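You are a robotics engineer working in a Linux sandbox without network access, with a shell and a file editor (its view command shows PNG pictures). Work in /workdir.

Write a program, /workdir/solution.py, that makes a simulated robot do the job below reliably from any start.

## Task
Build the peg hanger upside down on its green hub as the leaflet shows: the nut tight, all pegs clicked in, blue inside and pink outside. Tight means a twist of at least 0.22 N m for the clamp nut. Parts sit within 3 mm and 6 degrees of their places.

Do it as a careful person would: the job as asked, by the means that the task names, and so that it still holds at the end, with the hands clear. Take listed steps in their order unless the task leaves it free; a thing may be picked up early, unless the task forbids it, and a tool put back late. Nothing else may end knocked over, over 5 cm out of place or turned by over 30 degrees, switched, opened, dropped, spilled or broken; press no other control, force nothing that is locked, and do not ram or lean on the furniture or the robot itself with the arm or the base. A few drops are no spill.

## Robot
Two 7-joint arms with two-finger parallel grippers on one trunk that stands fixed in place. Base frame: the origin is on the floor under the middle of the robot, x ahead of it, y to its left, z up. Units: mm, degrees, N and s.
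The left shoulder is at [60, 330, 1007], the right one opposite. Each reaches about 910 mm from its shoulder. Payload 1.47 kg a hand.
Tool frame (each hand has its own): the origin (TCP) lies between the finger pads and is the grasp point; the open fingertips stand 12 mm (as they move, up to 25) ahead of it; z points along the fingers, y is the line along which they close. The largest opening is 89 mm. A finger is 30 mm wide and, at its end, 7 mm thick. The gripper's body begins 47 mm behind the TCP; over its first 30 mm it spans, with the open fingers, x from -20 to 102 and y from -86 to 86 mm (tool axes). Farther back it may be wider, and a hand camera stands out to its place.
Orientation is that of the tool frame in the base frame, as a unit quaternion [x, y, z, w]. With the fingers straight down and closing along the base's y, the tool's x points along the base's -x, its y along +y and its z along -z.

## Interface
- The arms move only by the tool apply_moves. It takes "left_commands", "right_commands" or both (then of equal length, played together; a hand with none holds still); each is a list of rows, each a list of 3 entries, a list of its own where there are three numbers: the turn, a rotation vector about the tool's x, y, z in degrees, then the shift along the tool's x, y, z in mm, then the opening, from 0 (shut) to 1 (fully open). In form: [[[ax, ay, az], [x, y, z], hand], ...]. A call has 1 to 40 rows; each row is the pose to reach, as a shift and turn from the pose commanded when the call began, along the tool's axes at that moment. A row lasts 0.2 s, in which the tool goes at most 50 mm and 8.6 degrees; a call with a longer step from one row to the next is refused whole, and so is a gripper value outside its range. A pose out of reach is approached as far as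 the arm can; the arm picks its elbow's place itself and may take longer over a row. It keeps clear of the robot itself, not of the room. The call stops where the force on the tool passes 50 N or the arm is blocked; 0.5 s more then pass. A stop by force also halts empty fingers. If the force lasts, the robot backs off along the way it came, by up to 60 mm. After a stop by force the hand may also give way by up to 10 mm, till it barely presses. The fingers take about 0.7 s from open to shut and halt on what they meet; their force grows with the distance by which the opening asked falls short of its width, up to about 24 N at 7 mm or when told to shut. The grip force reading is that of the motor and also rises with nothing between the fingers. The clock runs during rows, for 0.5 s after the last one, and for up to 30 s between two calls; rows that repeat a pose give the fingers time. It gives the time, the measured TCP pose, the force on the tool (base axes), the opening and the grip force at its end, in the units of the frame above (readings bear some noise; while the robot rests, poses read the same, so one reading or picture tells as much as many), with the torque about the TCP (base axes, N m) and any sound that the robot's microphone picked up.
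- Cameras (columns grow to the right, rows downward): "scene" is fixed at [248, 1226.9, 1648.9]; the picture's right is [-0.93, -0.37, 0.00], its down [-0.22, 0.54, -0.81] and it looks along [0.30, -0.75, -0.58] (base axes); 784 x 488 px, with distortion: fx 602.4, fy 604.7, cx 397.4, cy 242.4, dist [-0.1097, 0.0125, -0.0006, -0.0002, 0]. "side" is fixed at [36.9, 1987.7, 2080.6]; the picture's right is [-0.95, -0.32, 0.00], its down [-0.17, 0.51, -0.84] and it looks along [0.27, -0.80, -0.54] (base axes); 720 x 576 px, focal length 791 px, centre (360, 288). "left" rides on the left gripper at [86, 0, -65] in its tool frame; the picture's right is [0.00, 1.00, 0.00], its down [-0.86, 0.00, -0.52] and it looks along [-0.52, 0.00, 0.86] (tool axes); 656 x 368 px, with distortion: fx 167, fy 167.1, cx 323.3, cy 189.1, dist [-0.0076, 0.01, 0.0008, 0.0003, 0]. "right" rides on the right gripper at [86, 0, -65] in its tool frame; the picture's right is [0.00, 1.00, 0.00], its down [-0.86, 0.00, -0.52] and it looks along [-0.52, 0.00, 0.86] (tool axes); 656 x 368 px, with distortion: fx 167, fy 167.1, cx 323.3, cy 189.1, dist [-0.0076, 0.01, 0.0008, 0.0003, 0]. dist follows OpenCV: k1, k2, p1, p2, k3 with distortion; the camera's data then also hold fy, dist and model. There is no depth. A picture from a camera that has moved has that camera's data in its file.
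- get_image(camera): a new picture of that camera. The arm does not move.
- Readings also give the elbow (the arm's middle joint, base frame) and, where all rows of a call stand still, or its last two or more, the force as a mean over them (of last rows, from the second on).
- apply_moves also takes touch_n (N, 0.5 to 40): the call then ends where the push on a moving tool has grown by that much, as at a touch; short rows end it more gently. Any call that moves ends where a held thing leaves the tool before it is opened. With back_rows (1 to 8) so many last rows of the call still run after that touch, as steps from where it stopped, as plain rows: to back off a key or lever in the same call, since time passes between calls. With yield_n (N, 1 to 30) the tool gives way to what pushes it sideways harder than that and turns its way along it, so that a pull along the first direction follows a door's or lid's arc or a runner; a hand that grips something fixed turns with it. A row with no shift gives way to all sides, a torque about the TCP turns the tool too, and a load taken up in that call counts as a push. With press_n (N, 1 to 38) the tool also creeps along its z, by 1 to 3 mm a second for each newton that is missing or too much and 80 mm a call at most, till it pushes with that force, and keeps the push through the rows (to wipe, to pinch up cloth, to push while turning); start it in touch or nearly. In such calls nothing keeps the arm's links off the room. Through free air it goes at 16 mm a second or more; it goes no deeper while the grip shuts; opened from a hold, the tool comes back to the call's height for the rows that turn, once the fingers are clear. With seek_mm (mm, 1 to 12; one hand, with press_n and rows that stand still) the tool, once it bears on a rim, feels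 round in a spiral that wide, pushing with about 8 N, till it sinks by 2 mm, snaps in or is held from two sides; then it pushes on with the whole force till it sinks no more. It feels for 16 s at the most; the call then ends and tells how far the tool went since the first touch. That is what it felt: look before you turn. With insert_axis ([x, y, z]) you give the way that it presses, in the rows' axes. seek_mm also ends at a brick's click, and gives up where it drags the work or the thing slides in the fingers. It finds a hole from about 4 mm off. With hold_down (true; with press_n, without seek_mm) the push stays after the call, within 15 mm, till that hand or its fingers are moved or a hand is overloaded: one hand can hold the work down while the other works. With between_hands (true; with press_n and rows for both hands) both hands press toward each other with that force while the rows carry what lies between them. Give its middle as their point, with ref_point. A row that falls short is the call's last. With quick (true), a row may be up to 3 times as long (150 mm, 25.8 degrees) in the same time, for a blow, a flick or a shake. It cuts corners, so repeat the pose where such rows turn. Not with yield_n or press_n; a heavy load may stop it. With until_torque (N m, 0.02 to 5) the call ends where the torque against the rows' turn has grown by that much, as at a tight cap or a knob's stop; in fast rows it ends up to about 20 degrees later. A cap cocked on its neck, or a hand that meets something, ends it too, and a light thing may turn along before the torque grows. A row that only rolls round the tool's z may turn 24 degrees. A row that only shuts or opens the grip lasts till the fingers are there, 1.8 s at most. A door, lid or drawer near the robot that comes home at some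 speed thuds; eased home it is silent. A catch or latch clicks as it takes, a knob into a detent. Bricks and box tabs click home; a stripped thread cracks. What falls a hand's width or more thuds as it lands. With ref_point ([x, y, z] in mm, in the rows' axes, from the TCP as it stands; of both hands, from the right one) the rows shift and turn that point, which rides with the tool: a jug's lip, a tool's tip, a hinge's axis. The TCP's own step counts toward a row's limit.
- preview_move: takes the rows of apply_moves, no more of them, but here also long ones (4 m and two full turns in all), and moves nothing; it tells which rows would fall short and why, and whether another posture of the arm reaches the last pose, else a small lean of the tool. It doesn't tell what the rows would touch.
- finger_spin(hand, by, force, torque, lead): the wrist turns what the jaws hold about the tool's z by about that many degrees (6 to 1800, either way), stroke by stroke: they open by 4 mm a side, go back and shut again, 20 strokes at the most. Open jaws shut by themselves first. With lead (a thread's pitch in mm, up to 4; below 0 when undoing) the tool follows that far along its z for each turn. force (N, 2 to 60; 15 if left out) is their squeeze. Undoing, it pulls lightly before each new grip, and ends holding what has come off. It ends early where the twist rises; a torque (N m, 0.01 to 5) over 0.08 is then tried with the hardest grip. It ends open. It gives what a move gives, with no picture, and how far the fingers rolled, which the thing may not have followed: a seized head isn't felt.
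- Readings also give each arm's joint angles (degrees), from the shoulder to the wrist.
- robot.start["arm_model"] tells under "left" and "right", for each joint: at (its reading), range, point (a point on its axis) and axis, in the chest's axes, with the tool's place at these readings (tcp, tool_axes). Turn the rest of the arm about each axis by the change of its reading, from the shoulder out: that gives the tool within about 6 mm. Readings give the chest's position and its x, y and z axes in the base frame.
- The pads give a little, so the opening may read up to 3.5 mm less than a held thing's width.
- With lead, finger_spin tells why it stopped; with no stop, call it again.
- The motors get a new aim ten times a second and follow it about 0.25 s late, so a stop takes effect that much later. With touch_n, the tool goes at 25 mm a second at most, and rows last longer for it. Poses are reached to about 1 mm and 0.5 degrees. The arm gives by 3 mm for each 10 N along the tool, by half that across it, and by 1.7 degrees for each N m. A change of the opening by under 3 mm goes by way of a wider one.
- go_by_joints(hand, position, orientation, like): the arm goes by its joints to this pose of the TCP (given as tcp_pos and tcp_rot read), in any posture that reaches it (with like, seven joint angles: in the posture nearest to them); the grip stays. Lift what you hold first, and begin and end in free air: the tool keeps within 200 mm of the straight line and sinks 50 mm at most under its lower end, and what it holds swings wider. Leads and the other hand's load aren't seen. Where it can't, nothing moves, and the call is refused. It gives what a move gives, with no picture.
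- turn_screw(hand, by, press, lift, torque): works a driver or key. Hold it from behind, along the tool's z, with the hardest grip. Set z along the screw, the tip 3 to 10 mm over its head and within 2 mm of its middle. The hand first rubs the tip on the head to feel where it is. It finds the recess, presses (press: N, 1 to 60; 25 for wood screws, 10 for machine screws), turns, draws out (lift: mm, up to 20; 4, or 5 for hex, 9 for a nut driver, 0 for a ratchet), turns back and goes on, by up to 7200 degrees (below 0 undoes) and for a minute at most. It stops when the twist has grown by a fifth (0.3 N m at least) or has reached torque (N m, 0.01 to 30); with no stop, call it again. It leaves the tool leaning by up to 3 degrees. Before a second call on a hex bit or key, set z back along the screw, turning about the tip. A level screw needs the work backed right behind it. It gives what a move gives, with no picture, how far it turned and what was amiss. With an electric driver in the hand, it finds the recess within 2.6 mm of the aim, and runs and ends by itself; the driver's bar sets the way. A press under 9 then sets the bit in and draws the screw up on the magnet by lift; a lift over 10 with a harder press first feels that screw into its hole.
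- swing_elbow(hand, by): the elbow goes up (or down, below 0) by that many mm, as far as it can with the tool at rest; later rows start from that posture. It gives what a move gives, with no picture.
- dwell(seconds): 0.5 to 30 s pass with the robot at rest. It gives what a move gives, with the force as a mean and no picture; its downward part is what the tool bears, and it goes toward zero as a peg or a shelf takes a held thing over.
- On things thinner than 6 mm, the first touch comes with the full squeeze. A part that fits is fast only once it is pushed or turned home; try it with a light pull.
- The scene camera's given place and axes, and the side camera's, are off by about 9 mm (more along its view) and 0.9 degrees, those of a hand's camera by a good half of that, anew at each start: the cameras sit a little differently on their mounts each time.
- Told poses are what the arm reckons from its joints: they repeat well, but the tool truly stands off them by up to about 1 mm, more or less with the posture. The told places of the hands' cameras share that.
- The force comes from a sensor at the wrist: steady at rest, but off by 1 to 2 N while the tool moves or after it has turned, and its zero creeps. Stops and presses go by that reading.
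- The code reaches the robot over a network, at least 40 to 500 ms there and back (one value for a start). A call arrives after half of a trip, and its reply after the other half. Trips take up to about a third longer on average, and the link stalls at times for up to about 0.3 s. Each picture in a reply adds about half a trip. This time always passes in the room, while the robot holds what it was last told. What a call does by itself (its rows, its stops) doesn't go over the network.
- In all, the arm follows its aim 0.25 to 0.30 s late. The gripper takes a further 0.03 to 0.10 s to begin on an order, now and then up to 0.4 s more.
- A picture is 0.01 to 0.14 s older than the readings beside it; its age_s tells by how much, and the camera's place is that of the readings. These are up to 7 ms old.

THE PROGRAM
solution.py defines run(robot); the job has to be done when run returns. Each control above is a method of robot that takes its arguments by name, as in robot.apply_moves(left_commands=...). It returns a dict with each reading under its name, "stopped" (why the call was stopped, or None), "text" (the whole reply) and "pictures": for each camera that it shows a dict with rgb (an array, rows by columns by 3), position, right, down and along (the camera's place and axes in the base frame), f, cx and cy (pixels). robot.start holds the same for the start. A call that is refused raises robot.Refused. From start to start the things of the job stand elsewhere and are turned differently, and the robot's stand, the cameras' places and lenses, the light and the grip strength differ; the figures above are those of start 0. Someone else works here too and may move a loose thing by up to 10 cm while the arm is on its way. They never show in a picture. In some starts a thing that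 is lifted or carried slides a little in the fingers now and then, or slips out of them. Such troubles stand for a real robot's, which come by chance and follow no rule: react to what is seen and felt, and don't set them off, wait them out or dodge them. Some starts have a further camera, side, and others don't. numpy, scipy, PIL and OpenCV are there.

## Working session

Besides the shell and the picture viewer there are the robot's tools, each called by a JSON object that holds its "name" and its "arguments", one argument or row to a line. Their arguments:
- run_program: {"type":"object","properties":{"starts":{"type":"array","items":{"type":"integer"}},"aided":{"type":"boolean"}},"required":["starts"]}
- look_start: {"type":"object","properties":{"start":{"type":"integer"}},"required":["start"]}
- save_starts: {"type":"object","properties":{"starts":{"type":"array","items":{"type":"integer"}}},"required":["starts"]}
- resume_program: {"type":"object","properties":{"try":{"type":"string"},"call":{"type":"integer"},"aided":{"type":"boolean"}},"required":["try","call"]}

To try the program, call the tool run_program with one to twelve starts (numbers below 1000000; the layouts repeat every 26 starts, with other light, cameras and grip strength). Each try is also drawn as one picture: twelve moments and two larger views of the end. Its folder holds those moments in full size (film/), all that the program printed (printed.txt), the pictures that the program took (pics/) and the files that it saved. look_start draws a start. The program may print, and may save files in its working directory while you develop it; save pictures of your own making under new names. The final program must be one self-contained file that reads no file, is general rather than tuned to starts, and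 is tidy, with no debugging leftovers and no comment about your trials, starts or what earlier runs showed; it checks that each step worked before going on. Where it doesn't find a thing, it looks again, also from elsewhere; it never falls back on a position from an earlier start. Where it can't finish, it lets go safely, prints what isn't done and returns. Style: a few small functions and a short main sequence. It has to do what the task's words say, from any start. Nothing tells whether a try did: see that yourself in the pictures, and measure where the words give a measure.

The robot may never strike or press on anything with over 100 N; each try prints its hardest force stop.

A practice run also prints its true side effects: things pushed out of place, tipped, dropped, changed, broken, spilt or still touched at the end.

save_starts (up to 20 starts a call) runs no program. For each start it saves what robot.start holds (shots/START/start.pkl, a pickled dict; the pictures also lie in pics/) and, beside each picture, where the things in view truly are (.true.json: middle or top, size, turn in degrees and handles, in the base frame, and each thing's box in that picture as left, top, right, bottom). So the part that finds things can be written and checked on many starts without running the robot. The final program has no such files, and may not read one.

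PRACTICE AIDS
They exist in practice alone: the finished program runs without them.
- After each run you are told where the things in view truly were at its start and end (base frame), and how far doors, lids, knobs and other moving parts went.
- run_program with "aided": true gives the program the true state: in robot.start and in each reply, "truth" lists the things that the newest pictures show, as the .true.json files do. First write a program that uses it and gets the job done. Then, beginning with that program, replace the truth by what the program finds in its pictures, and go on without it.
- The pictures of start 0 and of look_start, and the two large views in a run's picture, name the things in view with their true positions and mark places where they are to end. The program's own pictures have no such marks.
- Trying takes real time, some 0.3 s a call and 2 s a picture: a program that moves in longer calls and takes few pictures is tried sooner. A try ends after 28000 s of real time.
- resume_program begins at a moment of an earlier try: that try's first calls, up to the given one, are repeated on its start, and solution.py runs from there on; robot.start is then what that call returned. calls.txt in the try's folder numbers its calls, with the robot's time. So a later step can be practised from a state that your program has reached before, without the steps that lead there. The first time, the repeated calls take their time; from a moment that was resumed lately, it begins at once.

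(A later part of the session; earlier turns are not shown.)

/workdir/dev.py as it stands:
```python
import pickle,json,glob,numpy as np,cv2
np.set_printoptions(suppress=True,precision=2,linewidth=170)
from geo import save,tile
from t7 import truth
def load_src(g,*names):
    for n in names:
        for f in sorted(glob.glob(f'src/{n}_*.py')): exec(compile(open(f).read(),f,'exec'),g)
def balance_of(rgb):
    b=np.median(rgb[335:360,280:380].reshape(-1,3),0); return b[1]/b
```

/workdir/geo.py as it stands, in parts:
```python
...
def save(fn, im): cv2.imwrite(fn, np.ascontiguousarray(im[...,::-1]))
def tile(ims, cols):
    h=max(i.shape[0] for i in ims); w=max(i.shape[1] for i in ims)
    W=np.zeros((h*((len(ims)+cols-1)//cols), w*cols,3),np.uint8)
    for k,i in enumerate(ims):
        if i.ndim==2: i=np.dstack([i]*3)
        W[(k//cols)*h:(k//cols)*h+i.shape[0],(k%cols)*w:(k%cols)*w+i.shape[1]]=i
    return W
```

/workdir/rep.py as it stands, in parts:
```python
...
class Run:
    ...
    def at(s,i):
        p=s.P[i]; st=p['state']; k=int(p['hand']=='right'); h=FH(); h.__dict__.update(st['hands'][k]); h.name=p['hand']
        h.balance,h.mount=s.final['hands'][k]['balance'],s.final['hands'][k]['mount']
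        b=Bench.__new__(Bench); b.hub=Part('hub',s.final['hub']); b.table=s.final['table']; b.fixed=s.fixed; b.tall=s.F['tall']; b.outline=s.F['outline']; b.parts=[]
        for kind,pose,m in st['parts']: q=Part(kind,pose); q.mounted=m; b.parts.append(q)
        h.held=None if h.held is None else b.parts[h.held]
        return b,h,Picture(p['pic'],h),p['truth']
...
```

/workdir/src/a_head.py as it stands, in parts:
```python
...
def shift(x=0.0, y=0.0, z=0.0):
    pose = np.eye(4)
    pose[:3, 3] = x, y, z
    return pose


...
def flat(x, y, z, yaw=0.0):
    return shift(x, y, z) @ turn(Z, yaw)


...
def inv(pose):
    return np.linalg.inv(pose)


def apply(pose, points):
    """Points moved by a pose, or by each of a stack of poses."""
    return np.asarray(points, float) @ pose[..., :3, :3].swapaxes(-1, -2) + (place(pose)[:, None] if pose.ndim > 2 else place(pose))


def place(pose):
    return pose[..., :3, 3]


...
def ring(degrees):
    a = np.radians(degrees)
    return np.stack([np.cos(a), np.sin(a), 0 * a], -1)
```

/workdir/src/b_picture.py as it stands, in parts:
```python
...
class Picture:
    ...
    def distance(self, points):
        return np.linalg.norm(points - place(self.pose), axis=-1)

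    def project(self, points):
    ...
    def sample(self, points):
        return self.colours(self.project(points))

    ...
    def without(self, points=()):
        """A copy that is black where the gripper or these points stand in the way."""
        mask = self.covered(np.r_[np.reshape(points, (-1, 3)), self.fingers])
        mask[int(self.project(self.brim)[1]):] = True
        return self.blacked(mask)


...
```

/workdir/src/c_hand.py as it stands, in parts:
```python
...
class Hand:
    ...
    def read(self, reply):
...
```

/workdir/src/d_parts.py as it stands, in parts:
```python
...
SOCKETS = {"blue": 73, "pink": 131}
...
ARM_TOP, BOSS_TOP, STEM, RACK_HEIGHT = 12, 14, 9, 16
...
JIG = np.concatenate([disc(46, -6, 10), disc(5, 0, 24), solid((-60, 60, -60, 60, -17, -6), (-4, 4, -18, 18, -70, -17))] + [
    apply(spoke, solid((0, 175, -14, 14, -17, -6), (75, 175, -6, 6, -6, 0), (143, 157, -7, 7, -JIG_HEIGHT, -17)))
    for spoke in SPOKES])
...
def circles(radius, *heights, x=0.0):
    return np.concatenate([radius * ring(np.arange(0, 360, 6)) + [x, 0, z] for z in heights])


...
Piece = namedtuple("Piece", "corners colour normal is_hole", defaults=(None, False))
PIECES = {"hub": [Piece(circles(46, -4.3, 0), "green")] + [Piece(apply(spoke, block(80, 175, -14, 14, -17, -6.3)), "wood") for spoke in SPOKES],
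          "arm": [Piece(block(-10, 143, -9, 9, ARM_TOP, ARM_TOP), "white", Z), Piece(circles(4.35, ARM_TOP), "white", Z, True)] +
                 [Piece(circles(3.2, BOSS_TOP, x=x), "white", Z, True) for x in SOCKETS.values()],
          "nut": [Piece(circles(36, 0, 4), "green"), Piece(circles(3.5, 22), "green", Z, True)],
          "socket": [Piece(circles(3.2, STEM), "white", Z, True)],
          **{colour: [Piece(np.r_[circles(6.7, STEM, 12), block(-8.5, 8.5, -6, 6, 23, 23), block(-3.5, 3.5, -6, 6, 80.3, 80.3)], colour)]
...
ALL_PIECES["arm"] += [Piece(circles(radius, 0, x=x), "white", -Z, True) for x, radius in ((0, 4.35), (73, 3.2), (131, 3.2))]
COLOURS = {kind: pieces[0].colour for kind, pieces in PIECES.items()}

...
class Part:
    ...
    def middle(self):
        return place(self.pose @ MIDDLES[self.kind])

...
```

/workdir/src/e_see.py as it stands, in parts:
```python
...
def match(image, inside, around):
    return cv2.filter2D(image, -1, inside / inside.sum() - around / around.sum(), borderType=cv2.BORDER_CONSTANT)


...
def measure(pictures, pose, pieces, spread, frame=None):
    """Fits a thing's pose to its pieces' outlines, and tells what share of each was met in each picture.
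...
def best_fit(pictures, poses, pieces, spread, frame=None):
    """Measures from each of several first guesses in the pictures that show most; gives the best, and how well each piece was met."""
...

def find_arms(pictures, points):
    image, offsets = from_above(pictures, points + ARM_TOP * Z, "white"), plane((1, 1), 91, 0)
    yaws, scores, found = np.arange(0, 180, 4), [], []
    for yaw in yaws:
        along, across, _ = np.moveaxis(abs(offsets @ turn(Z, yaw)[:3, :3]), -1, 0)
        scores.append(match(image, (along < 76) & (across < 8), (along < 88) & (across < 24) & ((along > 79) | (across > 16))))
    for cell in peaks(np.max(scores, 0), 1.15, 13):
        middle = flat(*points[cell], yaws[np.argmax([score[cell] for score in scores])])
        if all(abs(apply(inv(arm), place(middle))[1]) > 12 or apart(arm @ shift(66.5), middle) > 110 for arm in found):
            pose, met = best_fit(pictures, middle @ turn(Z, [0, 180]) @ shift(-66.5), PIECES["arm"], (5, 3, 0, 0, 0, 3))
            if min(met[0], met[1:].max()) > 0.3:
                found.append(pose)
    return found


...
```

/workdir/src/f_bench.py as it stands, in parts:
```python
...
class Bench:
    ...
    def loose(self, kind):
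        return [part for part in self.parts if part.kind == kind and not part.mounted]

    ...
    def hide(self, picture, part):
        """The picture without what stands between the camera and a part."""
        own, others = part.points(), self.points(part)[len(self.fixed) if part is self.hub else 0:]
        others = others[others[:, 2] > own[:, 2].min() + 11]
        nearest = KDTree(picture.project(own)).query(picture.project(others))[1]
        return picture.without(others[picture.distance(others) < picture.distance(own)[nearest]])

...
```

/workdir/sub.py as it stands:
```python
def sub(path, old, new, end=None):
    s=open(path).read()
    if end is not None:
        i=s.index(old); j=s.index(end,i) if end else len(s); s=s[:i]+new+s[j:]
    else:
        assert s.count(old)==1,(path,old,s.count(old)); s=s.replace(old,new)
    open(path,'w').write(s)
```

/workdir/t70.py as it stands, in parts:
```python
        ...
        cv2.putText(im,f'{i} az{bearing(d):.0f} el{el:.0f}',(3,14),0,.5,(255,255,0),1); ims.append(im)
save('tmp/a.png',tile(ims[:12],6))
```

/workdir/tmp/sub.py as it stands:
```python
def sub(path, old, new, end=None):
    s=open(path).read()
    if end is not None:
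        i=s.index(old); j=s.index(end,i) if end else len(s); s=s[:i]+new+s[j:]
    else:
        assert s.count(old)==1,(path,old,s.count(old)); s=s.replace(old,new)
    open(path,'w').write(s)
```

```bash
cd /workdir; export OMP_NUM_THREADS=1; cat > t71.py <<'E'
from rep import *
import sys
ims=[]
for run,i in (('033_start64',49),('033_start64',40),('033_start69',38),('033_start64',61),('033_start75',47),('033_start60',50)):
    r=Run(run); p=r.at(i)[2]
    im=np.clip(p.raw*p.balance*1.2,0,255).astype(np.uint8)[20:330,220:430]
    im=cv2.resize(im,None,fx=2.5,fy=2.5,interpolation=cv2.INTER_CUBIC); cv2.putText(im,f'{run[-2:]} {i}',(3,14),0,.5,(255,255,0),1); ims.append(im)
save('tmp/a.png',tile(ims,3))
E
python t71.py
```

```text
(no output)
```

View /workdir/tmp/a.png

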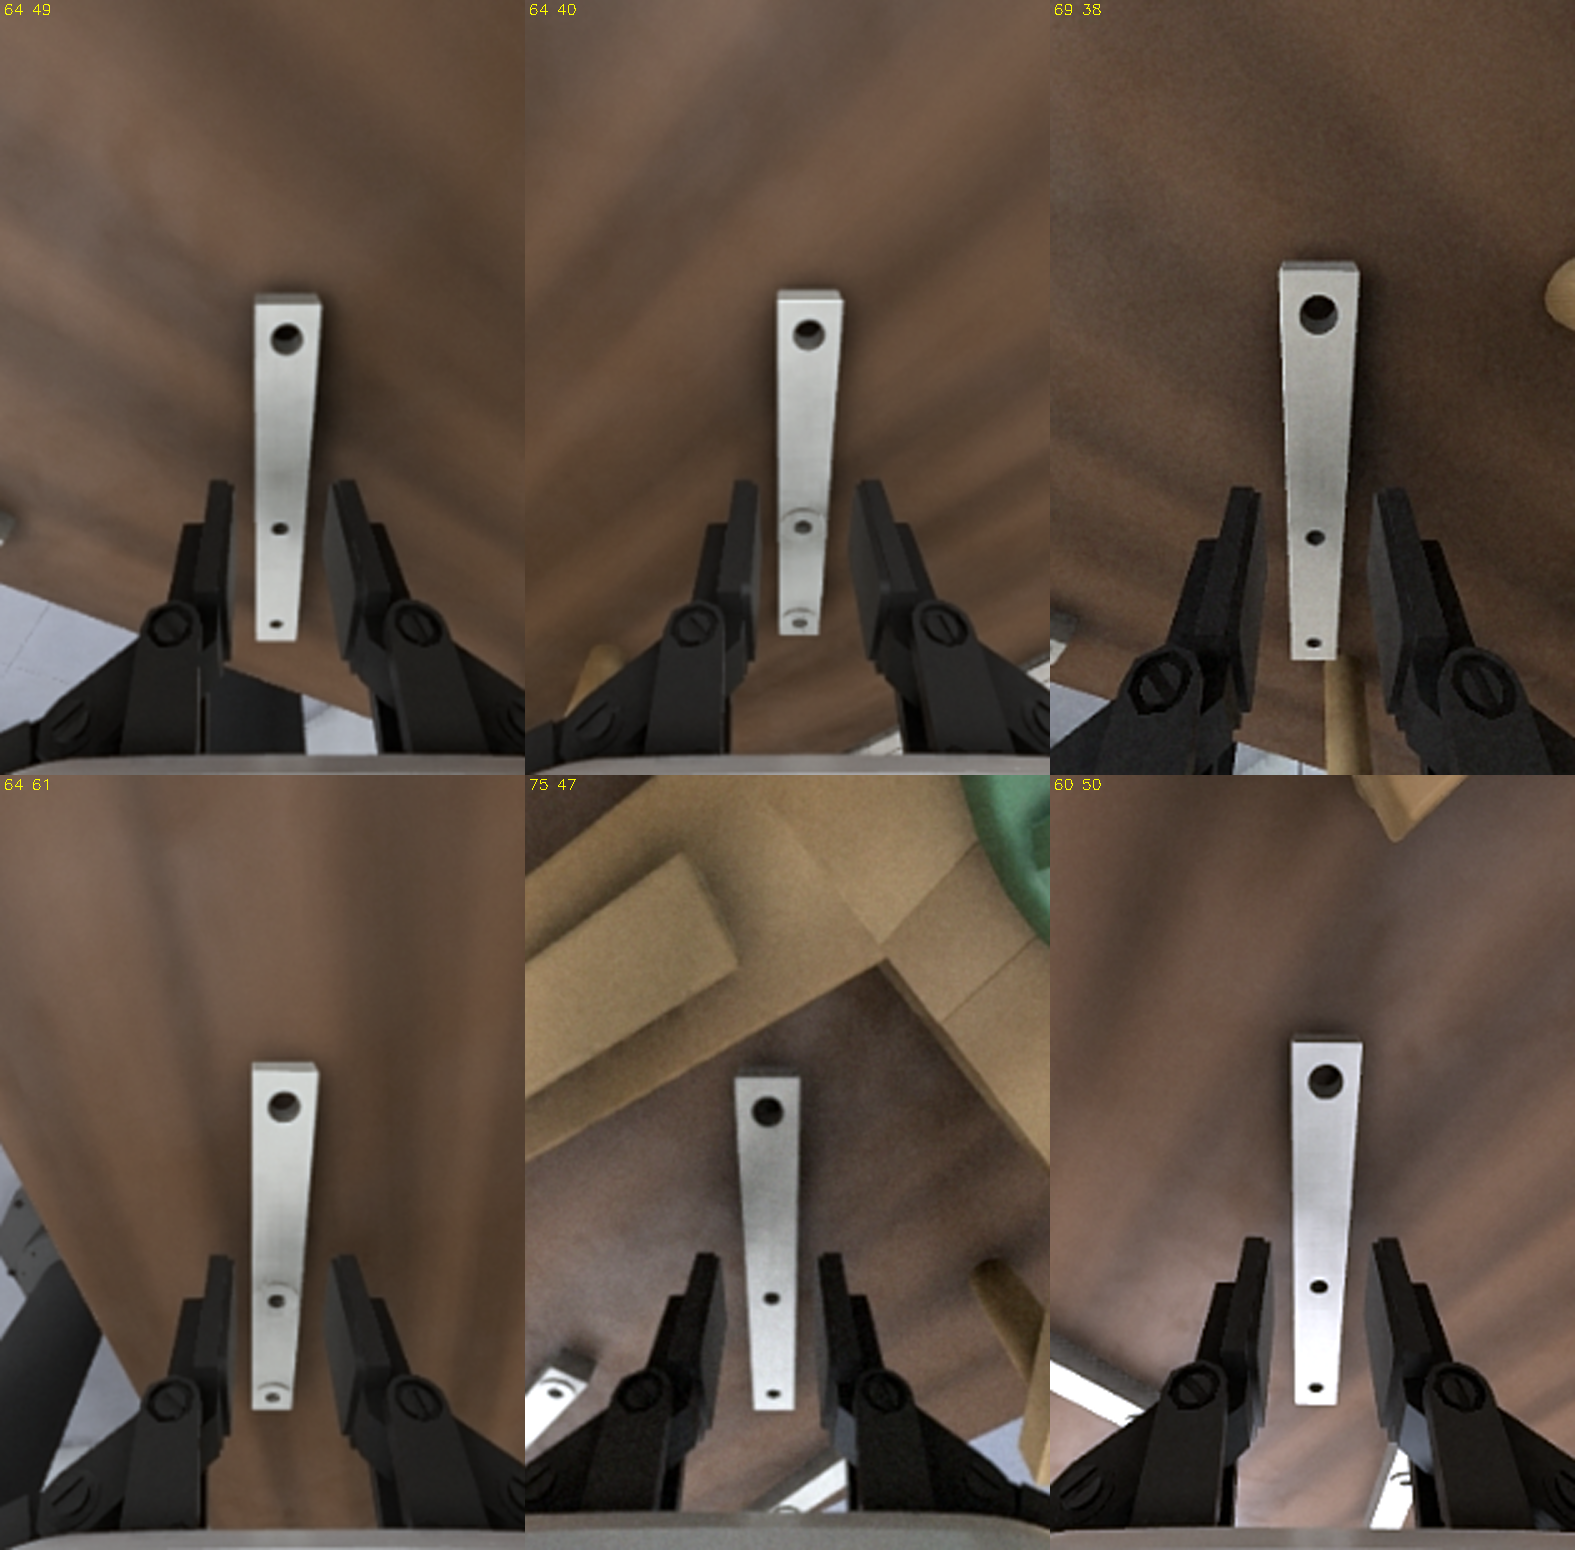

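```bash
cd /workdir; export OMP_NUM_THREADS=1; cat > t72.py <<'E'
# boss cue statistics
from rep import *
import sys
out=[]
def dips(p,pose):
    res=[]
    for x in SOCKETS.values():
        for head in (0,180):
            pts=np.arange(5,11.1,0.25)[:,None,None]*ring(head+np.linspace(-35,35,8))+[x,0,13]
            rgb=p.sample(apply(pose,pts.reshape(-1,3)).reshape(pts.shape))
            b=np.log(rgb.mean((1,2))+1)
            d=(np.minimum(np.maximum.accumulate(b),np.maximum.accumulate(b[::-1])[::-1])-b).max()
            eye=apply(inv(pose),place(p.pose))-[x,0,13]; dist=np.linalg.norm(eye)
            res.append((d,(rgb.min(-1)>40).mean(),dist,eye@ring(head)/dist,eye[2]/dist,np.exp(b.max())))
    return res
for name in sys.argv[2:]:
    r=Run(name)
    for i in range(4,len(r.P)):
        b,h,p,t=r.at(i)
        if h.held: continue
        if sum(q.mounted for q in b.parts)>=5: break
        for a in t or []:
            if 'arm' not in a['name'] or a['centre'][2]>730 or 3<a['tilt']<177: continue
            pose=flat(*a['centre'][:2],b.table,a['yaw'])@shift(-66.5)
            if p.distance(np.array(a['centre']))>420: continue
            q=Part('arm',pose); pp=p.without(apply(b.hub.pose,JIG))
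            pose,met=measure([pp],pose,PIECES['arm'],(3,3,0,0,0,2))
            if met[0,0]<0.4 or met[0,2:].max()<0.3: continue
            out.append((name,i,a['tilt']>90,tuple(a['centre']),np.array(dips(pp,pose))))
pickle.dump(out,open(sys.argv[1],'wb'))
E
(python t72.py tmp/b1.pkl 033_start64 033_start69 033_start55 033_start56 033_start58 033_start63 & python t72.py tmp/b2.pkl 033_start75 033_start60 033_start65 033_start68 033_start73 033_start77; wait); python - <<'E'
import pickle,numpy as np
np.set_printoptions(suppress=True,precision=3,linewidth=170)
o=pickle.load(open('/workdir/tmp/b1.pkl','rb'))+pickle.load(open('/workdir/tmp/b2.pkl','rb'))
for flip in (False,True):
    A=np.concatenate([x[4] for x in o if x[2]==flip]); A=A[A[:,1]>0.999]
    print('flip',flip,len(A))
    for lo,hi in ((0,170),(170,230),(230,300),(300,420)):
        for a,b in ((-1,-0.3),(-0.3,0.1),(0.1,0.4),(0.4,1)):
            s=A[(A[:,2]>lo)&(A[:,2]<=hi)&(A[:,3]>a)&(A[:,3]<=b)]
            if len(s): print(lo,hi,a,b,len(s),np.quantile(s[:,0],[0,.1,.5,.9,1]))
E
```

```text
flip False 3338
0 170 -1 -0.3 87 [0.    0.002 0.009 0.046 0.088]
0 170 -0.3 0.1 5 [0.045 0.046 0.067 0.103 0.12 ]
0 170 0.1 0.4 7 [0.066 0.104 0.201 0.232 0.236]
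0 170 0.4 1 77 [0.007 0.067 0.353 0.646 0.956]
170 230 -1 -0.3 105 [0.    0.    0.    0.014 0.045]
170 230 -0.3 0.1 29 [0.003 0.022 0.057 0.129 0.196]
170 230 0.1 0.4 18 [0.018 0.062 0.246 0.323 0.395]
170 230 0.4 1 105 [0.022 0.098 0.424 0.805 1.201]
230 300 -1 -0.3 216 [0.    0.    0.005 0.017 0.055]
230 300 -0.3 0.1 345 [0.    0.002 0.015 0.059 0.202]
230 300 0.1 0.4 256 [0.    0.013 0.064 0.158 0.448]
230 300 0.4 1 148 [0.015 0.08  0.258 0.575 1.288]
300 420 -1 -0.3 519 [0.    0.    0.001 0.013 0.056]
300 420 -0.3 0.1 571 [0.    0.    0.01  0.044 0.159]
300 420 0.1 0.4 342 [0.    0.003 0.05  0.157 0.387]
300 420 0.4 1 426 [0.    0.042 0.22  0.527 1.041]
flip True 66
0 170 -1 -0.3 5 [0.012 0.013 0.017 0.027 0.032]
0 170 0.4 1 5 [0.    0.001 0.003 0.017 0.024]
170 230 -1 -0.3 3 [0.006 0.008 0.013 0.022 0.024]
170 230 0.4 1 5 [0.    0.    0.001 0.009 0.01 ]
230 300 -1 -0.3 3 [0.006 0.006 0.007 0.009 0.009]
230 300 -0.3 0.1 9 [0.    0.001 0.005 0.041 0.048]
230 300 0.1 0.4 4 [0.006 0.006 0.011 0.03  0.037]
230 300 0.4 1 2 [0.006 0.006 0.008 0.009 0.009]
300 420 -1 -0.3 10 [0.    0.005 0.012 0.02  0.041]
300 420 -0.3 0.1 7 [0.002 0.004 0.009 0.029 0.039]
300 420 0.1 0.4 6 [0.    0.003 0.006 0.01  0.013]
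300 420 0.4 1 7 [0.    0.002 0.009 0.015 0.016]
```

```bash
cd /workdir; grep -n "#" runs/033_start75/trace.txt | cut -c1-220 | sed -n '/PLAN nut/,$p' | head -40; echo; grep -n "#" runs/033_start58/trace.txt | cut -c1-220 | sed -n '/PLAN nut/,$p' | head -40
```

```text
358:   # PLAN nut rest 0 cost 10 left at [541.4  50.8 720.3] grip [ 0.   0.  16.1] tilt 40 side 0 slant [0. 0. 0.] exit [-17.3  10.    0. ] goal None
362:   # last look nut [-0.18, 0.4, 0.0, 0.0, 0.0, 0.0] [0.56, 1.0] ERR [-0.8  0.2  0.3] yaw -91.0 tilt 0
375:   # in hand nut ERR [-0.3  0.4 -0.1] yaw -90.4 tilt 0
379:   # PLAN nut rest 0 cost 0 left at [522.6 230.4 720.3] grip [0.  0.  6.5] tilt 0 side 0 slant [ 0.  0. -0.] exit [0. 0. 0.] goal [642.6  50.4 805.8   0.1]
384:   # last look nut [-0.51, 0.83, 0.0, 0.0, 0.0, 0.0] [0.78, 0.69] ERR [-0.6  0.8  0.3] yaw -91.0 tilt 0
392:   # DROP nut [634.1, 77.8, 878.7]
395:   # TROUBLE a part slipped out of the fingers
505:   # coarse nut 0.73 ERR [-1.2  1.6  0. ] yaw 86.4 tilt 16
521:   # fine 0.51 False rest 0 [-0.2, -0.2, -0.2] ERR [-11.1  13.6   2.7] yaw 36.9 tilt 16
522:   # coarse nut 0.74 ERR [-1.3  2.7 -0.3] yaw 86.9 tilt 16
539:   # fine 0.5 False rest 0 [-0.3, -0.3, -0.1] ERR [-10.5  14.5   2.7] yaw 37.4 tilt 16
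540:   # coarse nut 0.75 ERR [-1.4  3.  -0.5] yaw 89.2 tilt 16
557:   # fine 0.5 False rest 0 [-0.3, -0.2, -0.2] ERR [-11.3  14.    2.4] yaw 37.8 tilt 16
558:   # survey 378 MB 
560:   # TROUBLE no clamp nut is found within reach
666:   # coarse nut 0.72 ERR [-1.4  2.3 -0.3] yaw 87.0 tilt 16
682:   # fine 0.5 False rest 0 [-0.3, -0.3, -0.1] ERR [-10.2  14.5   2.4] yaw 124.2 tilt 16
683:   # coarse nut 0.74 ERR [-1.6  2.8 -0.6] yaw 87.9 tilt 16
700:   # fine 0.5 False rest 0 [-0.3, -0.3, -0.2] ERR [-8.9 15.2  2.3] yaw 36.1 tilt 16
701:   # coarse nut 0.75 ERR [-0.   2.7  0.1] yaw 113.4 tilt 16
718:   # fine 0.5 False rest 0 [-0.2, -0.2, -0.1] ERR [-10.8  14.    3.2] yaw 37.2 tilt 16
719:   # survey 404 MB 
721:   # TROUBLE no clamp nut is found within reach
828:   # coarse nut 0.72 ERR [-1.2  2.3  0.1] yaw 86.1 tilt 16
844:   # fine 0.5 False rest 0 [-0.3, -0.2, -0.1] ERR [-8.9 15.6  2.2] yaw 127.0 tilt 16
845:   # coarse nut 0.73 ERR [-1.1  3.2 -0.1] yaw 79.6 tilt 16
862:   # fine 0.51 False rest 0 [-0.2, -0.2, -0.1] ERR [-11.8  13.3   2.5] yaw 40.2 tilt 16
863:   # coarse nut 0.74 ERR [-1.3  2.   0.6] yaw 74.2 tilt 16
880:   # fine 0.5 False rest 0 [-0.3, -0.2, -0.1] ERR [-11.9  13.7   3. ] yaw 124.8 tilt 16
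881:   # survey 434 MB 
883:   # TROUBLE no clamp nut is found within reach
990:   # coarse nut 0.73 ERR [-1.3  2.8 -0.3] yaw 87.1 tilt 16
1006:   # fine 0.51 False rest 0 [-0.2, -0.2, -0.2] ERR [-10.5  14.3   2.3] yaw 36.7 tilt 16
1007:   # coarse nut 0.75 ERR [-1.2  2.7 -0.4] yaw 87.7 tilt 16
1024:   # fine 0.49 False rest 0 [-0.3, -0.3, -0.1] ERR [-10.5  14.3   2.4] yaw 124.8 tilt 16
1025:   # coarse nut 0.75 ERR [-1.6  2.7 -0.4] yaw 88.5 tilt 16
1042:   # fine 0.51 False rest 0 [-0.3, -0.3, -0.2] ERR [-9.9 14.8  1.9] yaw 35.6 tilt 16
1043:   # survey 464 MB 
1045:   # TROUBLE no clamp nut is found within reach
1151:   # coarse nut 0.73 ERR [-1.3  1.8 -0.1] yaw 87.2 tilt 16

309:   # PLAN nut rest 0 cost 0 left at [ 419.9 -157.5  720.9] grip [0.  0.  6.5] tilt 0 side 0 slant [0. 0. 0.] exit [0. 0. 0.] goal [493.1  -0.  806.4   0. ]
314:   # last look nut [-0.27, -1.67, 0.0, 0.0, 0.0, 0.0] [0.84, 0.44] ERR [-0.4 -1.2  0.9] yaw 88.0 tilt 0
320:   # DROP nut [454.9, -100.5, 878.5]
323:   # TROUBLE a part slipped out of the fingers
360:   # survey 255 MB 
362:   # PLAN nut rest 0 cost 8 left at [456.6 -96.3 720.9] grip [ 0.  0. 14.] tilt 30 side 0 slant [ 0. -0. 75.] exit [-17.3 -10.    0. ] goal None
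371:   # last look nut [-0.02, -1.69, 0.0, 0.0, 0.0, 0.0] [0.6, 0.62] ERR [ 0.6 -1.   0.9] yaw 87.0 tilt 0
385:   # in hand nut ERR [ 0.1 -0.6  0.5] yaw 161.0 tilt 1
389:   # PLAN nut rest 0 cost 0 left at [373.1 180.  720.9] grip [0.  0.  6.5] tilt 0 side 0 slant [ 0.  0. -0.] exit [0. 0. 0.] goal [493.1  -0.  806.4   0. ]
394:   # last look nut [-0.04, 0.02, 0.0, 0.0, 0.0, 0.0] [0.81, 0.5] ERR [ 0.2 -1.   0.9] yaw 162.0 tilt 0
401:   # DROP nut [449.2, 85.4, 890.9]
404:   # TROUBLE a part slipped out of the fingers
505:   # survey 255 MB 
507:   # PLAN nut rest 0 cost 0 left at [456.7 265.3 720.9] grip [0.  0.  6.5] tilt 0 side 0 slant [0. 0. 0.] exit [0. 0. 0.] goal [493.1  -0.  806.4   0. ]
511:   # last look nut [-0.62, 0.3, 0.0, 0.0, 0.0, 0.0] [0.05, 0.56] ERR [ 0.1 -0.4  0.9] yaw 117.0 tilt 180
512:   # TROUBLE the clamp nut isn't where it was
610:   # survey 265 MB 
612:   # PLAN nut rest 0 cost 0 left at [456.5 264.6 720.9] grip [0.  0.  6.5] tilt 0 side 0 slant [0. 0. 0.] exit [0. 0. 0.] goal [493.1  -0.  806.4   0. ]
616:   # last look nut [-0.38, 0.39, 0.0, 0.0, 0.0, 0.0] [0.04, 0.5] ERR [ 0.2 -1.   0.9] yaw 117.0 tilt 180
617:   # TROUBLE the clamp nut isn't where it was
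715:   # survey 283 MB 
717:   # PLAN nut rest 0 cost 0 left at [456.6 264.5 720.9] grip [0.  0.  6.5] tilt 0 side 0 slant [0. 0. 0.] exit [0. 0. 0.] goal [493.1  -0.  806.4   0. ]
721:   # last look nut [-0.94, 0.72, 0.0, 0.0, 0.0, 0.0] [0.03, 0.5] ERR [-0.4 -0.7  0.9] yaw 117.0 tilt 180
722:   # TROUBLE the clamp nut isn't where it was
820:   # survey 302 MB 
822:   # PLAN nut rest 0 cost 0 left at [456.7 264.7 720.9] grip [0.  0.  6.5] tilt 0 side 0 slant [0. 0. 0.] exit [0. 0. 0.] goal [493.1  -0.  806.4   0. ]
826:   # last look nut [-0.67, 0.31, 0.0, 0.0, 0.0, 0.0] [0.05, 0.5] ERR [ 0.  -1.   0.9] yaw 117.0 tilt 180
827:   # TROUBLE the clamp nut isn't where it was
925:   # coarse nut 0.85 ERR [-0.2 -1.4  1.5] yaw 23.5 tilt 180
940:   # fine 0.84 True rest 0 [-1.1, -1.1, -0.9] ERR [ 0.3 -0.6 18.7] yaw 17.8 tilt 180
941:   # survey 431 MB 
943:   # PLAN nut rest 0 cost 0 left at [456.3 265.3 738.7] grip [0.  0.  6.5] tilt 0 side 0 slant [-0.  0.  0.] exit [0. 0. 0.] goal [493.1  -0.  806.4   0. ]
950:   # last look nut [-0.4, -0.1, -0.0, 0.0, -0.0, 0.0] [0.82, 0.0] ERR [ 0.2 -0.2 18.7] yaw 17.8 tilt 180
954:   # TROUBLE the fingers didn't get hold of the clamp nut
1054:   # survey 431 MB 
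```

```bash
cd /workdir; for s in 55 56 60 63 65 68 73 77; do echo "== $s"; grep -n "DROP\|TROUBLE\|fine\|NUDGE\|taking\|coarse" runs/033_start$s/trace.txt | cut -c1-150; done
```

```text
== 55
147:   # TROUBLE the hanger arm isn't where it was
278:   # DROP arm [322.8, 462.0, 788.4]
281:   # TROUBLE a part slipped out of the fingers
724:   # DROP pink [522.1, -230.1, 890.9]
727:   # TROUBLE a part slipped out of the fingers
831:   # coarse pink 0.73 ERR [-3.2  1.9  0.8] yaw 22.5 tilt 91
852:   # fine 0.73 True rest 3 [-0.9, -0.8, -0.5] ERR [-0.7  0.3  0.1] yaw -178.8 tilt 91
868:   # DROP pink [547.9, -97.7, 855.2]
871:   # TROUBLE a part slipped out of the fingers
977:   # coarse pink 0.65 ERR [-3.2  0.4  1.1] yaw 124.5 tilt 94
1001:   # fine 0.67 True rest 1 [-0.7, -0.6, -0.4] ERR [-1.9  0.6  0.2] yaw 0.0 tilt 94
1029:   # taking over taker [0.0, 0.0, 54.0] [0.0, -0.0, -1.0] giver [-15.5, 0.0, 3.05] [1.0, 0.0, 0.08]
== 56
480:   # DROP blue [655.1, -193.0, 894.6]
483:   # TROUBLE a part slipped out of the fingers
597:   # coarse blue 0.75 ERR [-3.2 -2.7  1. ] yaw -149.0 tilt 91
612:   # fine 0.74 True rest 3 [-1.3, -1.1, -0.6] ERR [0.1 0.2 0.4] yaw 0.3 tilt 91
629:   # DROP blue [586.0, -121.0, 938.4]
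632:   # TROUBLE a part slipped out of the fingers
746:   # coarse blue 0.77 ERR [-0.2  1.   1. ] yaw -164.4 tilt 91
766:   # fine 0.74 True rest 3 [-1.0, -0.9, -0.5] ERR [-0.5  1.3  0.4] yaw -179.5 tilt 91
801:   # taking over taker [0.0, 0.0, 72.0] [0.28, -0.0, -0.96] giver [0.0, 22.07, 26.21] [0.0, -1.0, 0.0]
834:   # DROP blue [636.1, -304.8, 891.7]
837:   # TROUBLE a part slipped out of the fingers
950:   # coarse blue 0.69 ERR [1.1 3.  2. ] yaw 133.9 tilt 109
969:   # fine 0.59 True rest 3 [-0.6, -0.5, -0.3] ERR [-0.7  1.3  1.3] yaw 178.1 tilt 109
970:   # coarse pink 0.6 ERR [-0.  -0.5  2.9] yaw 174.4 tilt 14
988:   # fine 0.6 True rest 0 [-0.9, -0.6, -0.5] ERR [-0.5 -0.1  1. ] yaw 0.4 tilt 14
989:   # coarse pink 0.55 ERR [ 0.1  0.4 -1.4] yaw -91.5 tilt 0
1009:   # fine 0.64 True rest 0 [-0.8, -0.7, -0.6] ERR [-0.7  0.5  0.7] yaw 3.7 tilt 0
1060:   # taking over taker [0.0, 0.0, 72.0] [0.0, -0.0, -1.0] giver [0.0, 18.52, 26.84] [0.0, -1.0, 0.02]
== 60
145:   # TROUBLE a part slipped out of the fingers
219:   # DROP arm [524.8, 314.2, 858.5]
222:   # TROUBLE a part slipped out of the fingers
273:   # DROP arm [537.1, 303.3, 823.5]
276:   # TROUBLE a part slipped out of the fingers
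327:   # TROUBLE the hanger arm isn't where it was
377:   # TROUBLE the hanger arm isn't where it was
426:   # TROUBLE the hanger arm isn't where it was
533:   # coarse arm 0.72 ERR [-1.6  4.7  2.3] yaw -0.4 tilt 90
550:   # fine 0.71 True rest 2 [-2.4, -2.4, -1.7] ERR [-0.6  0.1  0.1] yaw 0.3 tilt 90
575:   # taking over taker [72.0, -0.0, 26.5] [0.0, 0.0, -1.0] giver [22.11, -16.25, 6.0] [0.0, 1.0, 0.0]
== 63
124:   # TROUBLE a part slipped out of the fingers
197:   # DROP arm [733.3, 115.5, 863.2]
200:   # TROUBLE a part slipped out of the fingers
251:   # DROP arm [655.8, 165.7, 799.3]
254:   # TROUBLE a part slipped out of the fingers
353:   # DROP arm [825.9, 333.0, 776.6]
356:   # TROUBLE a part slipped out of the fingers
== 65
121:   # TROUBLE the hanger arm isn't where it was
170:   # DROP arm [585.8, 287.2, 871.6]
173:   # TROUBLE a part slipped out of the fingers
280:   # coarse arm 0.73 ERR [-1.6 -0.6  0.5] yaw -0.5 tilt 90
295:   # fine 0.71 True rest 1 [-1.5, -1.4, -1.3] ERR [-0.  -0.1 -0.1] yaw -0.4 tilt 90
329:   # taking over taker [54.29, -0.0, 29.09] [-0.21, 0.0, -0.98] giver [111.45, 19.42, 6.0] [-0.05, -1.0, -0.0]
870:   # DROP pink [724.1, -136.4, 834.9]
873:   # TROUBLE a part slipped out of the fingers
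985:   # coarse pink 0.49 ERR [ 0.7 -2.2  0.5] yaw -41.8 tilt 20
999:   # fine 0.56 True rest 0 [-0.8, -0.7, -0.5] ERR [ 0.6 -1.5 -0.6] yaw -172.2 tilt 20
== 68
125:   # DROP arm [744.2, 170.1, 780.0]
128:   # TROUBLE a part slipped out of the fingers
227:   # DROP arm [573.1, 312.9, 857.8]
230:   # TROUBLE a part slipped out of the fingers
303:   # DROP arm [664.1, 355.8, 856.3]
306:   # TROUBLE a part slipped out of the fingers
682:   # TROUBLE a part slipped out of the fingers
790:   # coarse blue 0.83 ERR [0.  2.8 1.5] yaw 9.6 tilt 91
814:   # fine 0.78 True rest 3 [-0.6, -0.5, -0.4] ERR [-1.8  0.6  0.4] yaw -179.7 tilt 91
842:   # taking over taker [0.0, 0.0, 72.0] [0.14, -0.0, -0.99] giver [-0.0, 19.34, 22.84] [0.0, -1.0, 0.01]
== 73
122:   # TROUBLE the hanger arm isn't where it was
178:   # DROP arm [520.1, 84.8, 860.3]
181:   # TROUBLE a part slipped out of the fingers
229:   # TROUBLE the hanger arm isn't where it was
307:   # DROP arm [426.5, 100.6, 861.1]
310:   # TROUBLE a part slipped out of the fingers
413:   # coarse arm 0.71 ERR [-1.8 -0.9  2.7] yaw -1.0 tilt 90
433:   # fine 0.69 True rest 1 [-2.4, -2.3, -1.7] ERR [-0.9  0.6  0.7] yaw -0.2 tilt 90
434:   # coarse pink 0.5 ERR [-0.2  0.3  1.3] yaw 96.9 tilt 0
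456:   # fine 0.6 True rest 0 [-0.9, -0.6, -0.5] ERR [ 0.3 -0.3  1. ] yaw -179.1 tilt 0
490:   # taking over taker [52.0, -0.0, 26.5] [0.0, 0.0, -1.0] giver [114.68, 21.43, 6.0] [-0.2, -0.98, -0.0]
== 77
289:   # DROP nut [674.6, -95.8, 884.1]
292:   # TROUBLE a part slipped out of the fingers
569:   # DROP blue [581.2, -285.1, 810.0]
572:   # TROUBLE a part slipped out of the fingers
684:   # TROUBLE the blue peg isn't where it was
785:   # coarse blue 0.78 ERR [-1.3 -0.8  1.5] yaw -86.2 tilt 91
806:   # fine 0.71 True rest 3 [-1.1, -1.0, -0.5] ERR [-0.9 -0.6  0.2] yaw -0.1 tilt 91
839:   # taking over taker [0.0, 0.0, 72.0] [0.53, -0.0, -0.85] giver [0.0, 23.21, 30.6] [-0.0, -0.98, -0.18]
1073:   # DROP pink [773.5, -343.3, 811.3]
1076:   # TROUBLE a part slipped out of the fingers
```

```bash
cd /workdir; export OMP_NUM_THREADS=1; sed -n 505,521p runs/033_start75/trace.txt | grep pic; cat > t73.py <<'E'
from rep import *
import sys
r=Run(sys.argv[1]); ims=[]
for i in range(int(sys.argv[2]),int(sys.argv[3])+1):
    b,h,p,t=r.at(i); c=[x for x in t if sys.argv[4] in x['name']][0]['centre']; c=p.project(np.array(c,float)).round().astype(int); w=80
    im=np.pad(np.clip(p.raw*p.balance*1.3,0,255).astype(np.uint8),((200,200),(200,200),(0,0)))[c[1]+200-w:c[1]+200+w,c[0]+200-w:c[0]+200+w]
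    im=cv2.resize(im,(480,480),interpolation=cv2.INTER_CUBIC); cv2.putText(im,str(i),(3,14),0,.5,(255,255,0),1); ims.append(im)
save('tmp/a.png',tile(ims,3))
E
a=$(sed -n 505,521p runs/033_start75/trace.txt | grep pic | head -1 | awk '{print $4}'); python t73.py 033_start75 $a $((a+4)) nut
```

```text
458 pic left 89 
461 pic left 90 
463 pic left 91 
465 pic left 92 
468 pic left 93 
```

View /workdir/tmp/a.png

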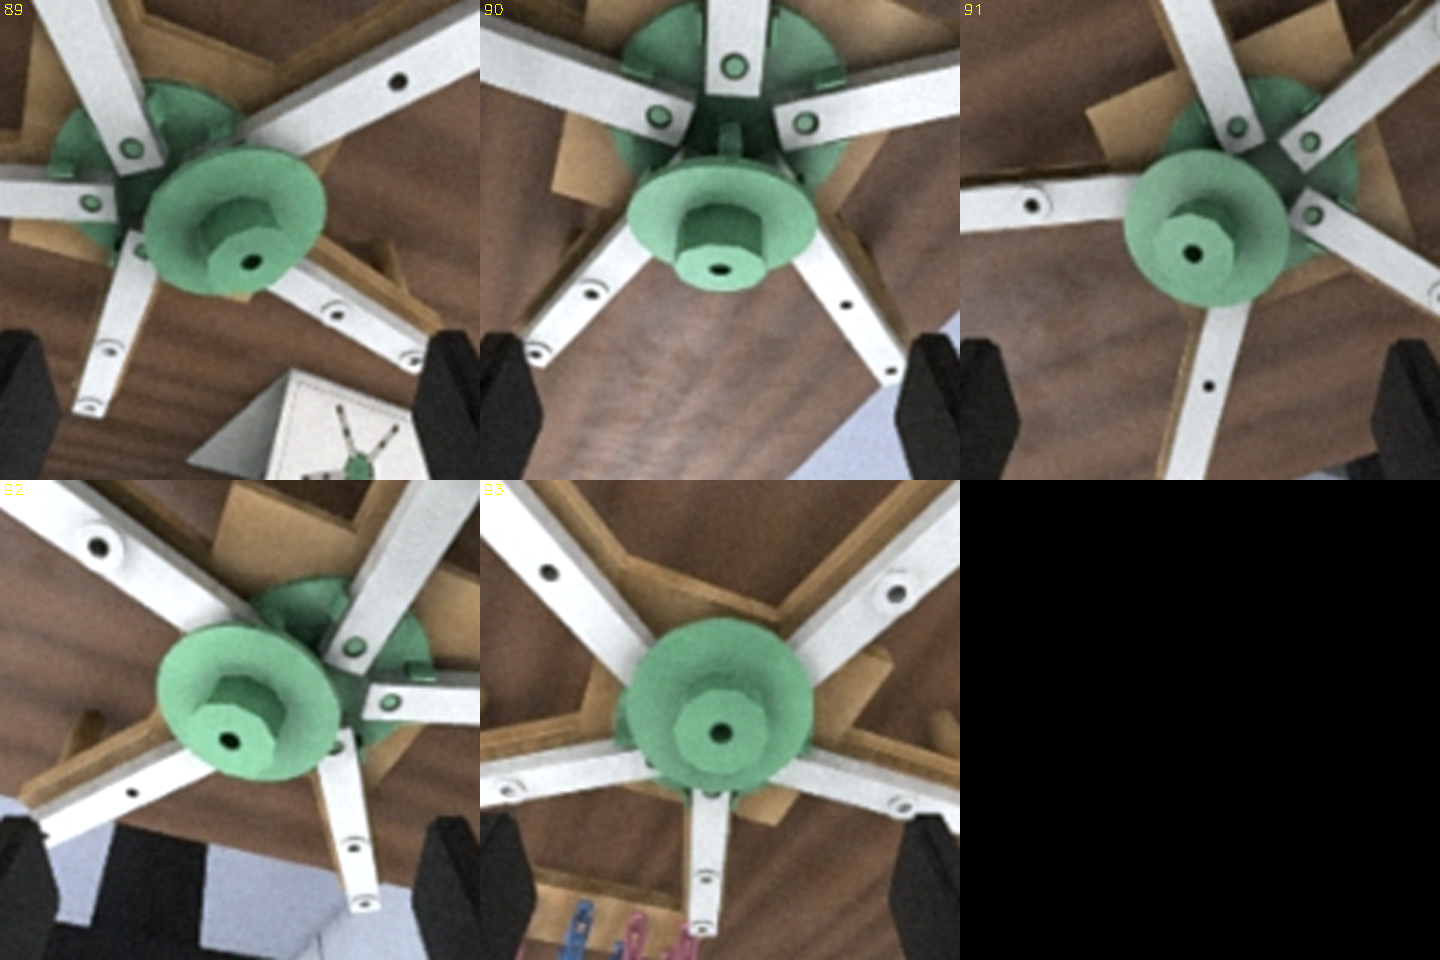

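```bash
cd /workdir; export OMP_NUM_THREADS=1; mkdir -p old/v3b; cp src/* old/v3b/; python - <<'E'
from sub import sub
sub('src/d_parts.py','''COLOURS = {''','''ALL_PIECES["nut"] += [Piece(circles(3.5, 0), "green", -Z, True)]
COLOURS = {''')
sub('src/e_see.py','''def find_arms(''','''def bosses(pictures, arm):
    """From -1 to 1, whether the dark flanks of an arm's bosses show where they should: only they tell its upper side."""
    dips, flank = [], np.arange(5, 11.1, 0.25)[:, None, None] * ring(np.arange(-35, 36, 10))
    for picture, x, heading in itertools.product(pictures, SOCKETS.values(), (0, 180)):
        boss = arm @ flat(x, 0, BOSS_TOP - 1, heading)
        eye, rgb = apply(inv(boss), place(picture.pose)), picture.sample(apply(boss, flank))
        if np.linalg.norm(eye) < min(3 * eye[0], 3 * eye[2], 450) and rgb.max(-1).min() > 1:
            light = np.log(rgb.mean((1, 2)))
            dips.append((np.minimum(np.maximum.accumulate(light), np.maximum.accumulate(light[::-1])[::-1]) - light).max())
    return np.clip(np.median(dips) / 0.05 - 1, -1, 1) if dips else 0


def find_arms(''')
E
cat > t74.py <<'E'
# boss cue in every survey of the runs
from rep import *
import sys,re
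for name in sys.argv[1:]:
    r=Run(name); lines=open(r.dir+'/trace.txt').read().split('\n'); start=0; cur=0; out=[]
    for l in lines:
        m=re.match(r'\d+ pic \w+ (\d+)',l)
        if m: cur=int(m[1])
        if '# TROUBLE' in l: start=cur+1
        if '# survey' in l:
            idx=list(range(start,cur+1)) if start else [0,1,4,5,12,2,3,11,13,17]+list(range(18,cur+1))
            idx=idx[:8] if start else [i for i in idx if i<26]
            ps=[r.at(i) for i in idx]; b=ps[-1][0]; T={}
            for x in ps:
                for a in x[3] or []:
                    if 'arm' in a['name'] and a['centre'][2]<735: T[tuple(a['centre'][:2])]=a
            pics=[x[2].without(apply(b.hub.pose,JIG)) for x in ps]
            for a in T.values():
                pose=flat(*a['centre'][:2],b.table,a['yaw'])@shift(-66.5)
                pose,met=best_fit(pics,[pose],PIECES['arm'],(5,3,0,0,0,3))
                v=bosses(pics,pose)
                out.append(f"{v:.1f}" if a['tilt']<10 else f"[t{a['tilt']} {v:.1f}]")
            out.append('|')
    print(name,' '.join(out),flush=True)
E
(python t74.py 033_start{55,56,58,60,63,64} 032_start{7,9} > tmp/o1 & python t74.py 033_start{65,68,69,73,75,77} 032_start23 > tmp/o2; wait); cat tmp/o1 tmp/o2 | sed 's/| | [| ]*/| /g'
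```

```text
033_start55 0.0 0.9 -0.8 0.5 0.3 | 0.0 0.0 1.0 -0.2 | 0.0 | 
033_start56 0.4 1.0 -0.6 1.0 1.0 | 
033_start58 1.0 1.0 1.0 1.0 1.0 | 1.0 1.0 | 
033_start60 1.0 1.0 1.0 0.0 1.0 | 1.0 1.0 0.0 1.0 | 1.0 [t180 -0.5] 0.0 | 1.0 [t90 -1.0] 0.0 | 1.0 [t90 -1.0] 0.0 | 1.0 [t90 -1.0] 0.0 | 1.0 [t90 -1.0] 0.0 |
033_start63 1.0 -0.4 0.0 1.0 1.0 | 1.0 0.0 0.0 1.0 1.0 | 1.0 0.0 1.0 0.0 | 1.0 0.0 1.0 0.0 | 1.0 1.0 |
033_start64 1.0 0.2 1.0 -0.7 0.5 | 1.0 [t180 -0.9] | 1.0 | 
032_start7 0.0 1.0 1.0 1.0 1.0 | 0.0 1.0 1.0 1.0 |
032_start9 1.0 0.0 0.9 0.8 0.2 |
033_start65 1.0 0.3 1.0 1.0 0.5 | 0.3 -0.2 0.4 1.0 0.7 | [t90 -1.0] 0.0 0.2 0.9 1.0 | |
033_start68 -0.4 0.4 0.2 -0.4 1.0 | 1.0 0.5 1.0 0.1 0.5 | 1.0 0.1 1.0 | 1.0 1.0 | |
033_start69 1.0 1.0 1.0 -0.2 1.0 | [t180 -0.8] 1.0 1.0 1.0 | [t180 -0.9] 1.0 1.0 1.0 | 
033_start73 1.0 1.0 1.0 1.0 1.0 | -1.0 -0.6 -0.8 -0.5 1.0 | -0.3 -0.4 -0.1 1.0 | 0.1 -0.8 -0.4 0.5 1.0 | -0.1 [t90 -1.0] -0.8 0.9 |
033_start75 1.0 1.0 1.0 0.4 1.0 | 0.9 0.8 1.0 0.1 0.7 | 1.0 1.0 1.0 [t180 -1.0] | 
033_start77 1.0 -0.3 1.0 1.0 1.0 | 
032_start23 1.0 1.0 1.0 1.0 1.0 | 
```

```bash
cd /workdir; export OMP_NUM_THREADS=1; cat > t75.py <<'E'
# boss dips of mounted arms in the check views
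from rep import *
import sys,re
def dips(pictures, arm):
    out, flank = [], np.arange(5, 11.1, 0.25)[:, None, None] * ring(np.arange(-35, 36, 10))
    for picture, x, heading in itertools.product(pictures, SOCKETS.values(), (0, 180)):
        boss = arm @ flat(x, 0, BOSS_TOP - 1, heading)
        eye, rgb = apply(inv(boss), place(picture.pose)), picture.sample(apply(boss, flank))
        if np.linalg.norm(eye) < min(3 * eye[0], 3 * eye[2], 450) and rgb.max(-1).min() > 1:
            light = np.log(rgb.mean((1, 2)))
            out.append(round(100*(np.minimum(np.maximum.accumulate(light), np.maximum.accumulate(light[::-1])[::-1]) - light).max()))
    return out
for name in sys.argv[1:]:
    r=Run(name); lines=open(r.dir+'/trace.txt').read().split('\n'); cur=0; o1=[];o2=[];o3=[]; done=0
    for l in lines:
        m=re.match(r'\d+ pic \w+ (\d+)',l)
        if m: cur=int(m[1])
        tilt=l.split()[-1] if l else ''; f=lambda d:('' if tilt in '012' else 'T'+tilt)+str(d).replace(' ','')
        if '# last look arm' in l and 'truth' not in l:
            b,h,p,t=r.at(cur); q=min(b.loose('arm'),key=lambda q:np.linalg.norm(q.middle()-place(h.pose))); p=b.hide(p,q)
            pose,met=best_fit([p],[q.pose],PIECES['arm'],(4,3,0,0,0,2))
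            if met[0]>.3: o1.append(f(dips([p],pose)))
        if '# sits arm 1' in l:
            b,h,p,t=r.at(cur); q=min([q for q in b.parts if q.mounted],key=lambda q:np.linalg.norm(q.middle()-place(h.pose))); p=b.hide(p,q)
            pose,met=best_fit([p],[q.pose],PIECES['arm'],(1,1,1,0,0,1)); o2.append(f(dips([p],pose)))
        if '# sits arm 3' in l and done<5:
            b=r.at(cur)[0]; q=[q for q in b.parts if q.mounted][done]; done+=1; ps=[b.hide(r.at(i)[2],q) for i in (cur-2,cur-1,cur)]
            pose,met=best_fit(ps,[q.pose],PIECES['arm'],(1,1,1,0,0,1)); o3.append(f(dips(ps,pose)))
    print(name[-2:],'look',*o1,'\n   rel',*o2,'\n   chk',*o3,flush=True)
E
(python t75.py 033_start{55,56,58,60,63,64} 032_start{7,9} > tmp/o1 & python t75.py 033_start{65,68,69,73,75,77} 032_start23 > tmp/o2; wait); cat tmp/o1 tmp/o2
```

```text
55 look [43,38] [33,27] [31,26] [16,26] [32,20] [36,25] 
   rel [12,25] [36,35] [31,40] [21,29] [40,40] 
   chk [18,15,6,7] [9,16,12,20] [29,13,28,36] [16,31,18,20] [30,20,28]
56 look [21,37] [38,75] [21,4] [15,22] [3,15] 
   rel [9,32] [10,18] [30] [36,47] [16,45] 
   chk [19,15,26] [29,11,21,15,27] [16,26] [9,13,6,8] [13,10,16,15,18]
58 look [80] [35,60] [79,81] [36,55] [25,45] [31,43] 
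   rel [32,55] [111,118] [99,120] [21,63] [40,50] 
   chk [38,57] [29,60,22,52,74] [58,61,44] [19,32,29,34] [26,36,8,22,8]
60 look [42,76] [97,121] [98,123] [90,135] T180[0,0] T90[0,0] T90[2,0] T90[1,0] [91,106] [21,64] 
   rel [65,65] [15,59] [11,14] [87,96] [110,85] 
   chk [33,76] [45,14,28,27,35] [48,35,55] [79,33,59,32,69] [28,34,17,18]
63 look [63] [43,71] [61,81] [66,68] [33,27] [] [74,34] [66,76] 
   rel [36,70] [70,82] [18,20] [56] [27,62] 
   chk [43,16,27,24,48] [52,24,42,17,41] [13,19,12,15] [26,10,30,15,21] [30,42,35]
64 look [] [27,11] [60,54] [31,22] T180[0,0] [31,38] [13,32] 
   rel [22,41] [32,34] [48,82] T180[0,0] [27,33] 
   chk [13,25,27,39] [6,23,8,23,15,23] [26,34] T180[0,0,0,1,0] [16,16,9,15]
t7 look [42] [23] [20] [81,99] [] [64] 
   rel [52] [49] [74,96] [71] [52] 
   chk [35,18,25,22,31] [64,26,58,36,56] [54,17,49,33,51] [37,46,20,37] [25,30,6,19]
t9 look [35,50] [28,27] [39,42] [44,40] [44,41] 
   rel [12,35] [42,53] [31,40] [38,49] [30,38] 
   chk [7,20,11,17,14,21] [9,24,18,23] [16,25,19,30] [16,23] [15,25,7,11]
65 look [30,40] [31,44] [32,41] [32,44] [36,42] 
   rel [19,18] [29,31] [39,44] [31,39] [31,28] 
   chk [7,16,10,13,11,17] [9,18,18,27] [12,22,14,25] [19,21,23] [13,17,4,7]
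68 look [22,46] [35,60] [45,9] [41,41] [48,45] [47,43] [43,41] [46,39] 
   rel [28,39] [39,50] [33,36] [47,56] [20,38] 
   chk [15,22,24,31] [19,34] [24,13,17,16,25] [35,15,25,19,37] [12,22,7,11]
69 look [2,16] [74,86] T180[2,1] T180[0,1] [12,24] [30,34] [36,51] 
   rel [31,43] T180[0,0] [15,24] [46,49] [73,93] 
   chk [24,20,31,16,30] [12,67,51,37,58] T180[1,0,1,1,1] [30,48,19,41] [11,23,4,6]
73 look [4,8] [58,78] [34,61] [1,7] [1,9] [1,15] 
   rel [18,38] [1,0] [28,39] [60,74] [47,68] 
   chk [15,39,20] [16,5,14,11,26] [36,28,33] [31,42,21,33,14,41] [16,5,4,2]
75 look [54,51] [22,33] [58,61] T180[1,0] [50,59] [37,40] [34,42] 
   rel [61,39] T180[0,0] [21,36] [35,47] [43,66] 
   chk [24,12,21,18,22] [15,25,21,29] T180[1,1,0,0,1] [19,28] [16,25,5,12]
77 look [45] [12,24] [16,48] [31,17] [72,77] [58,85] 
   rel [38] [17,25] [54,28] [54,84] [66,76] 
   chk [20,31,34,41] [44,24,37,15,47] [16,24,6,5] [33,35] [27,14,20,15,24]Traceback (most recent call last):
  File "/workdir/t75.py", line 18, in <module>
    tilt=l.split()[-1] if l else ''; f=lambda d:('' if tilt in '012' else 'T'+tilt)+str(d).replace(' ','')
         ~~~~~~~~~^^^^
IndexError: list index out of range
```

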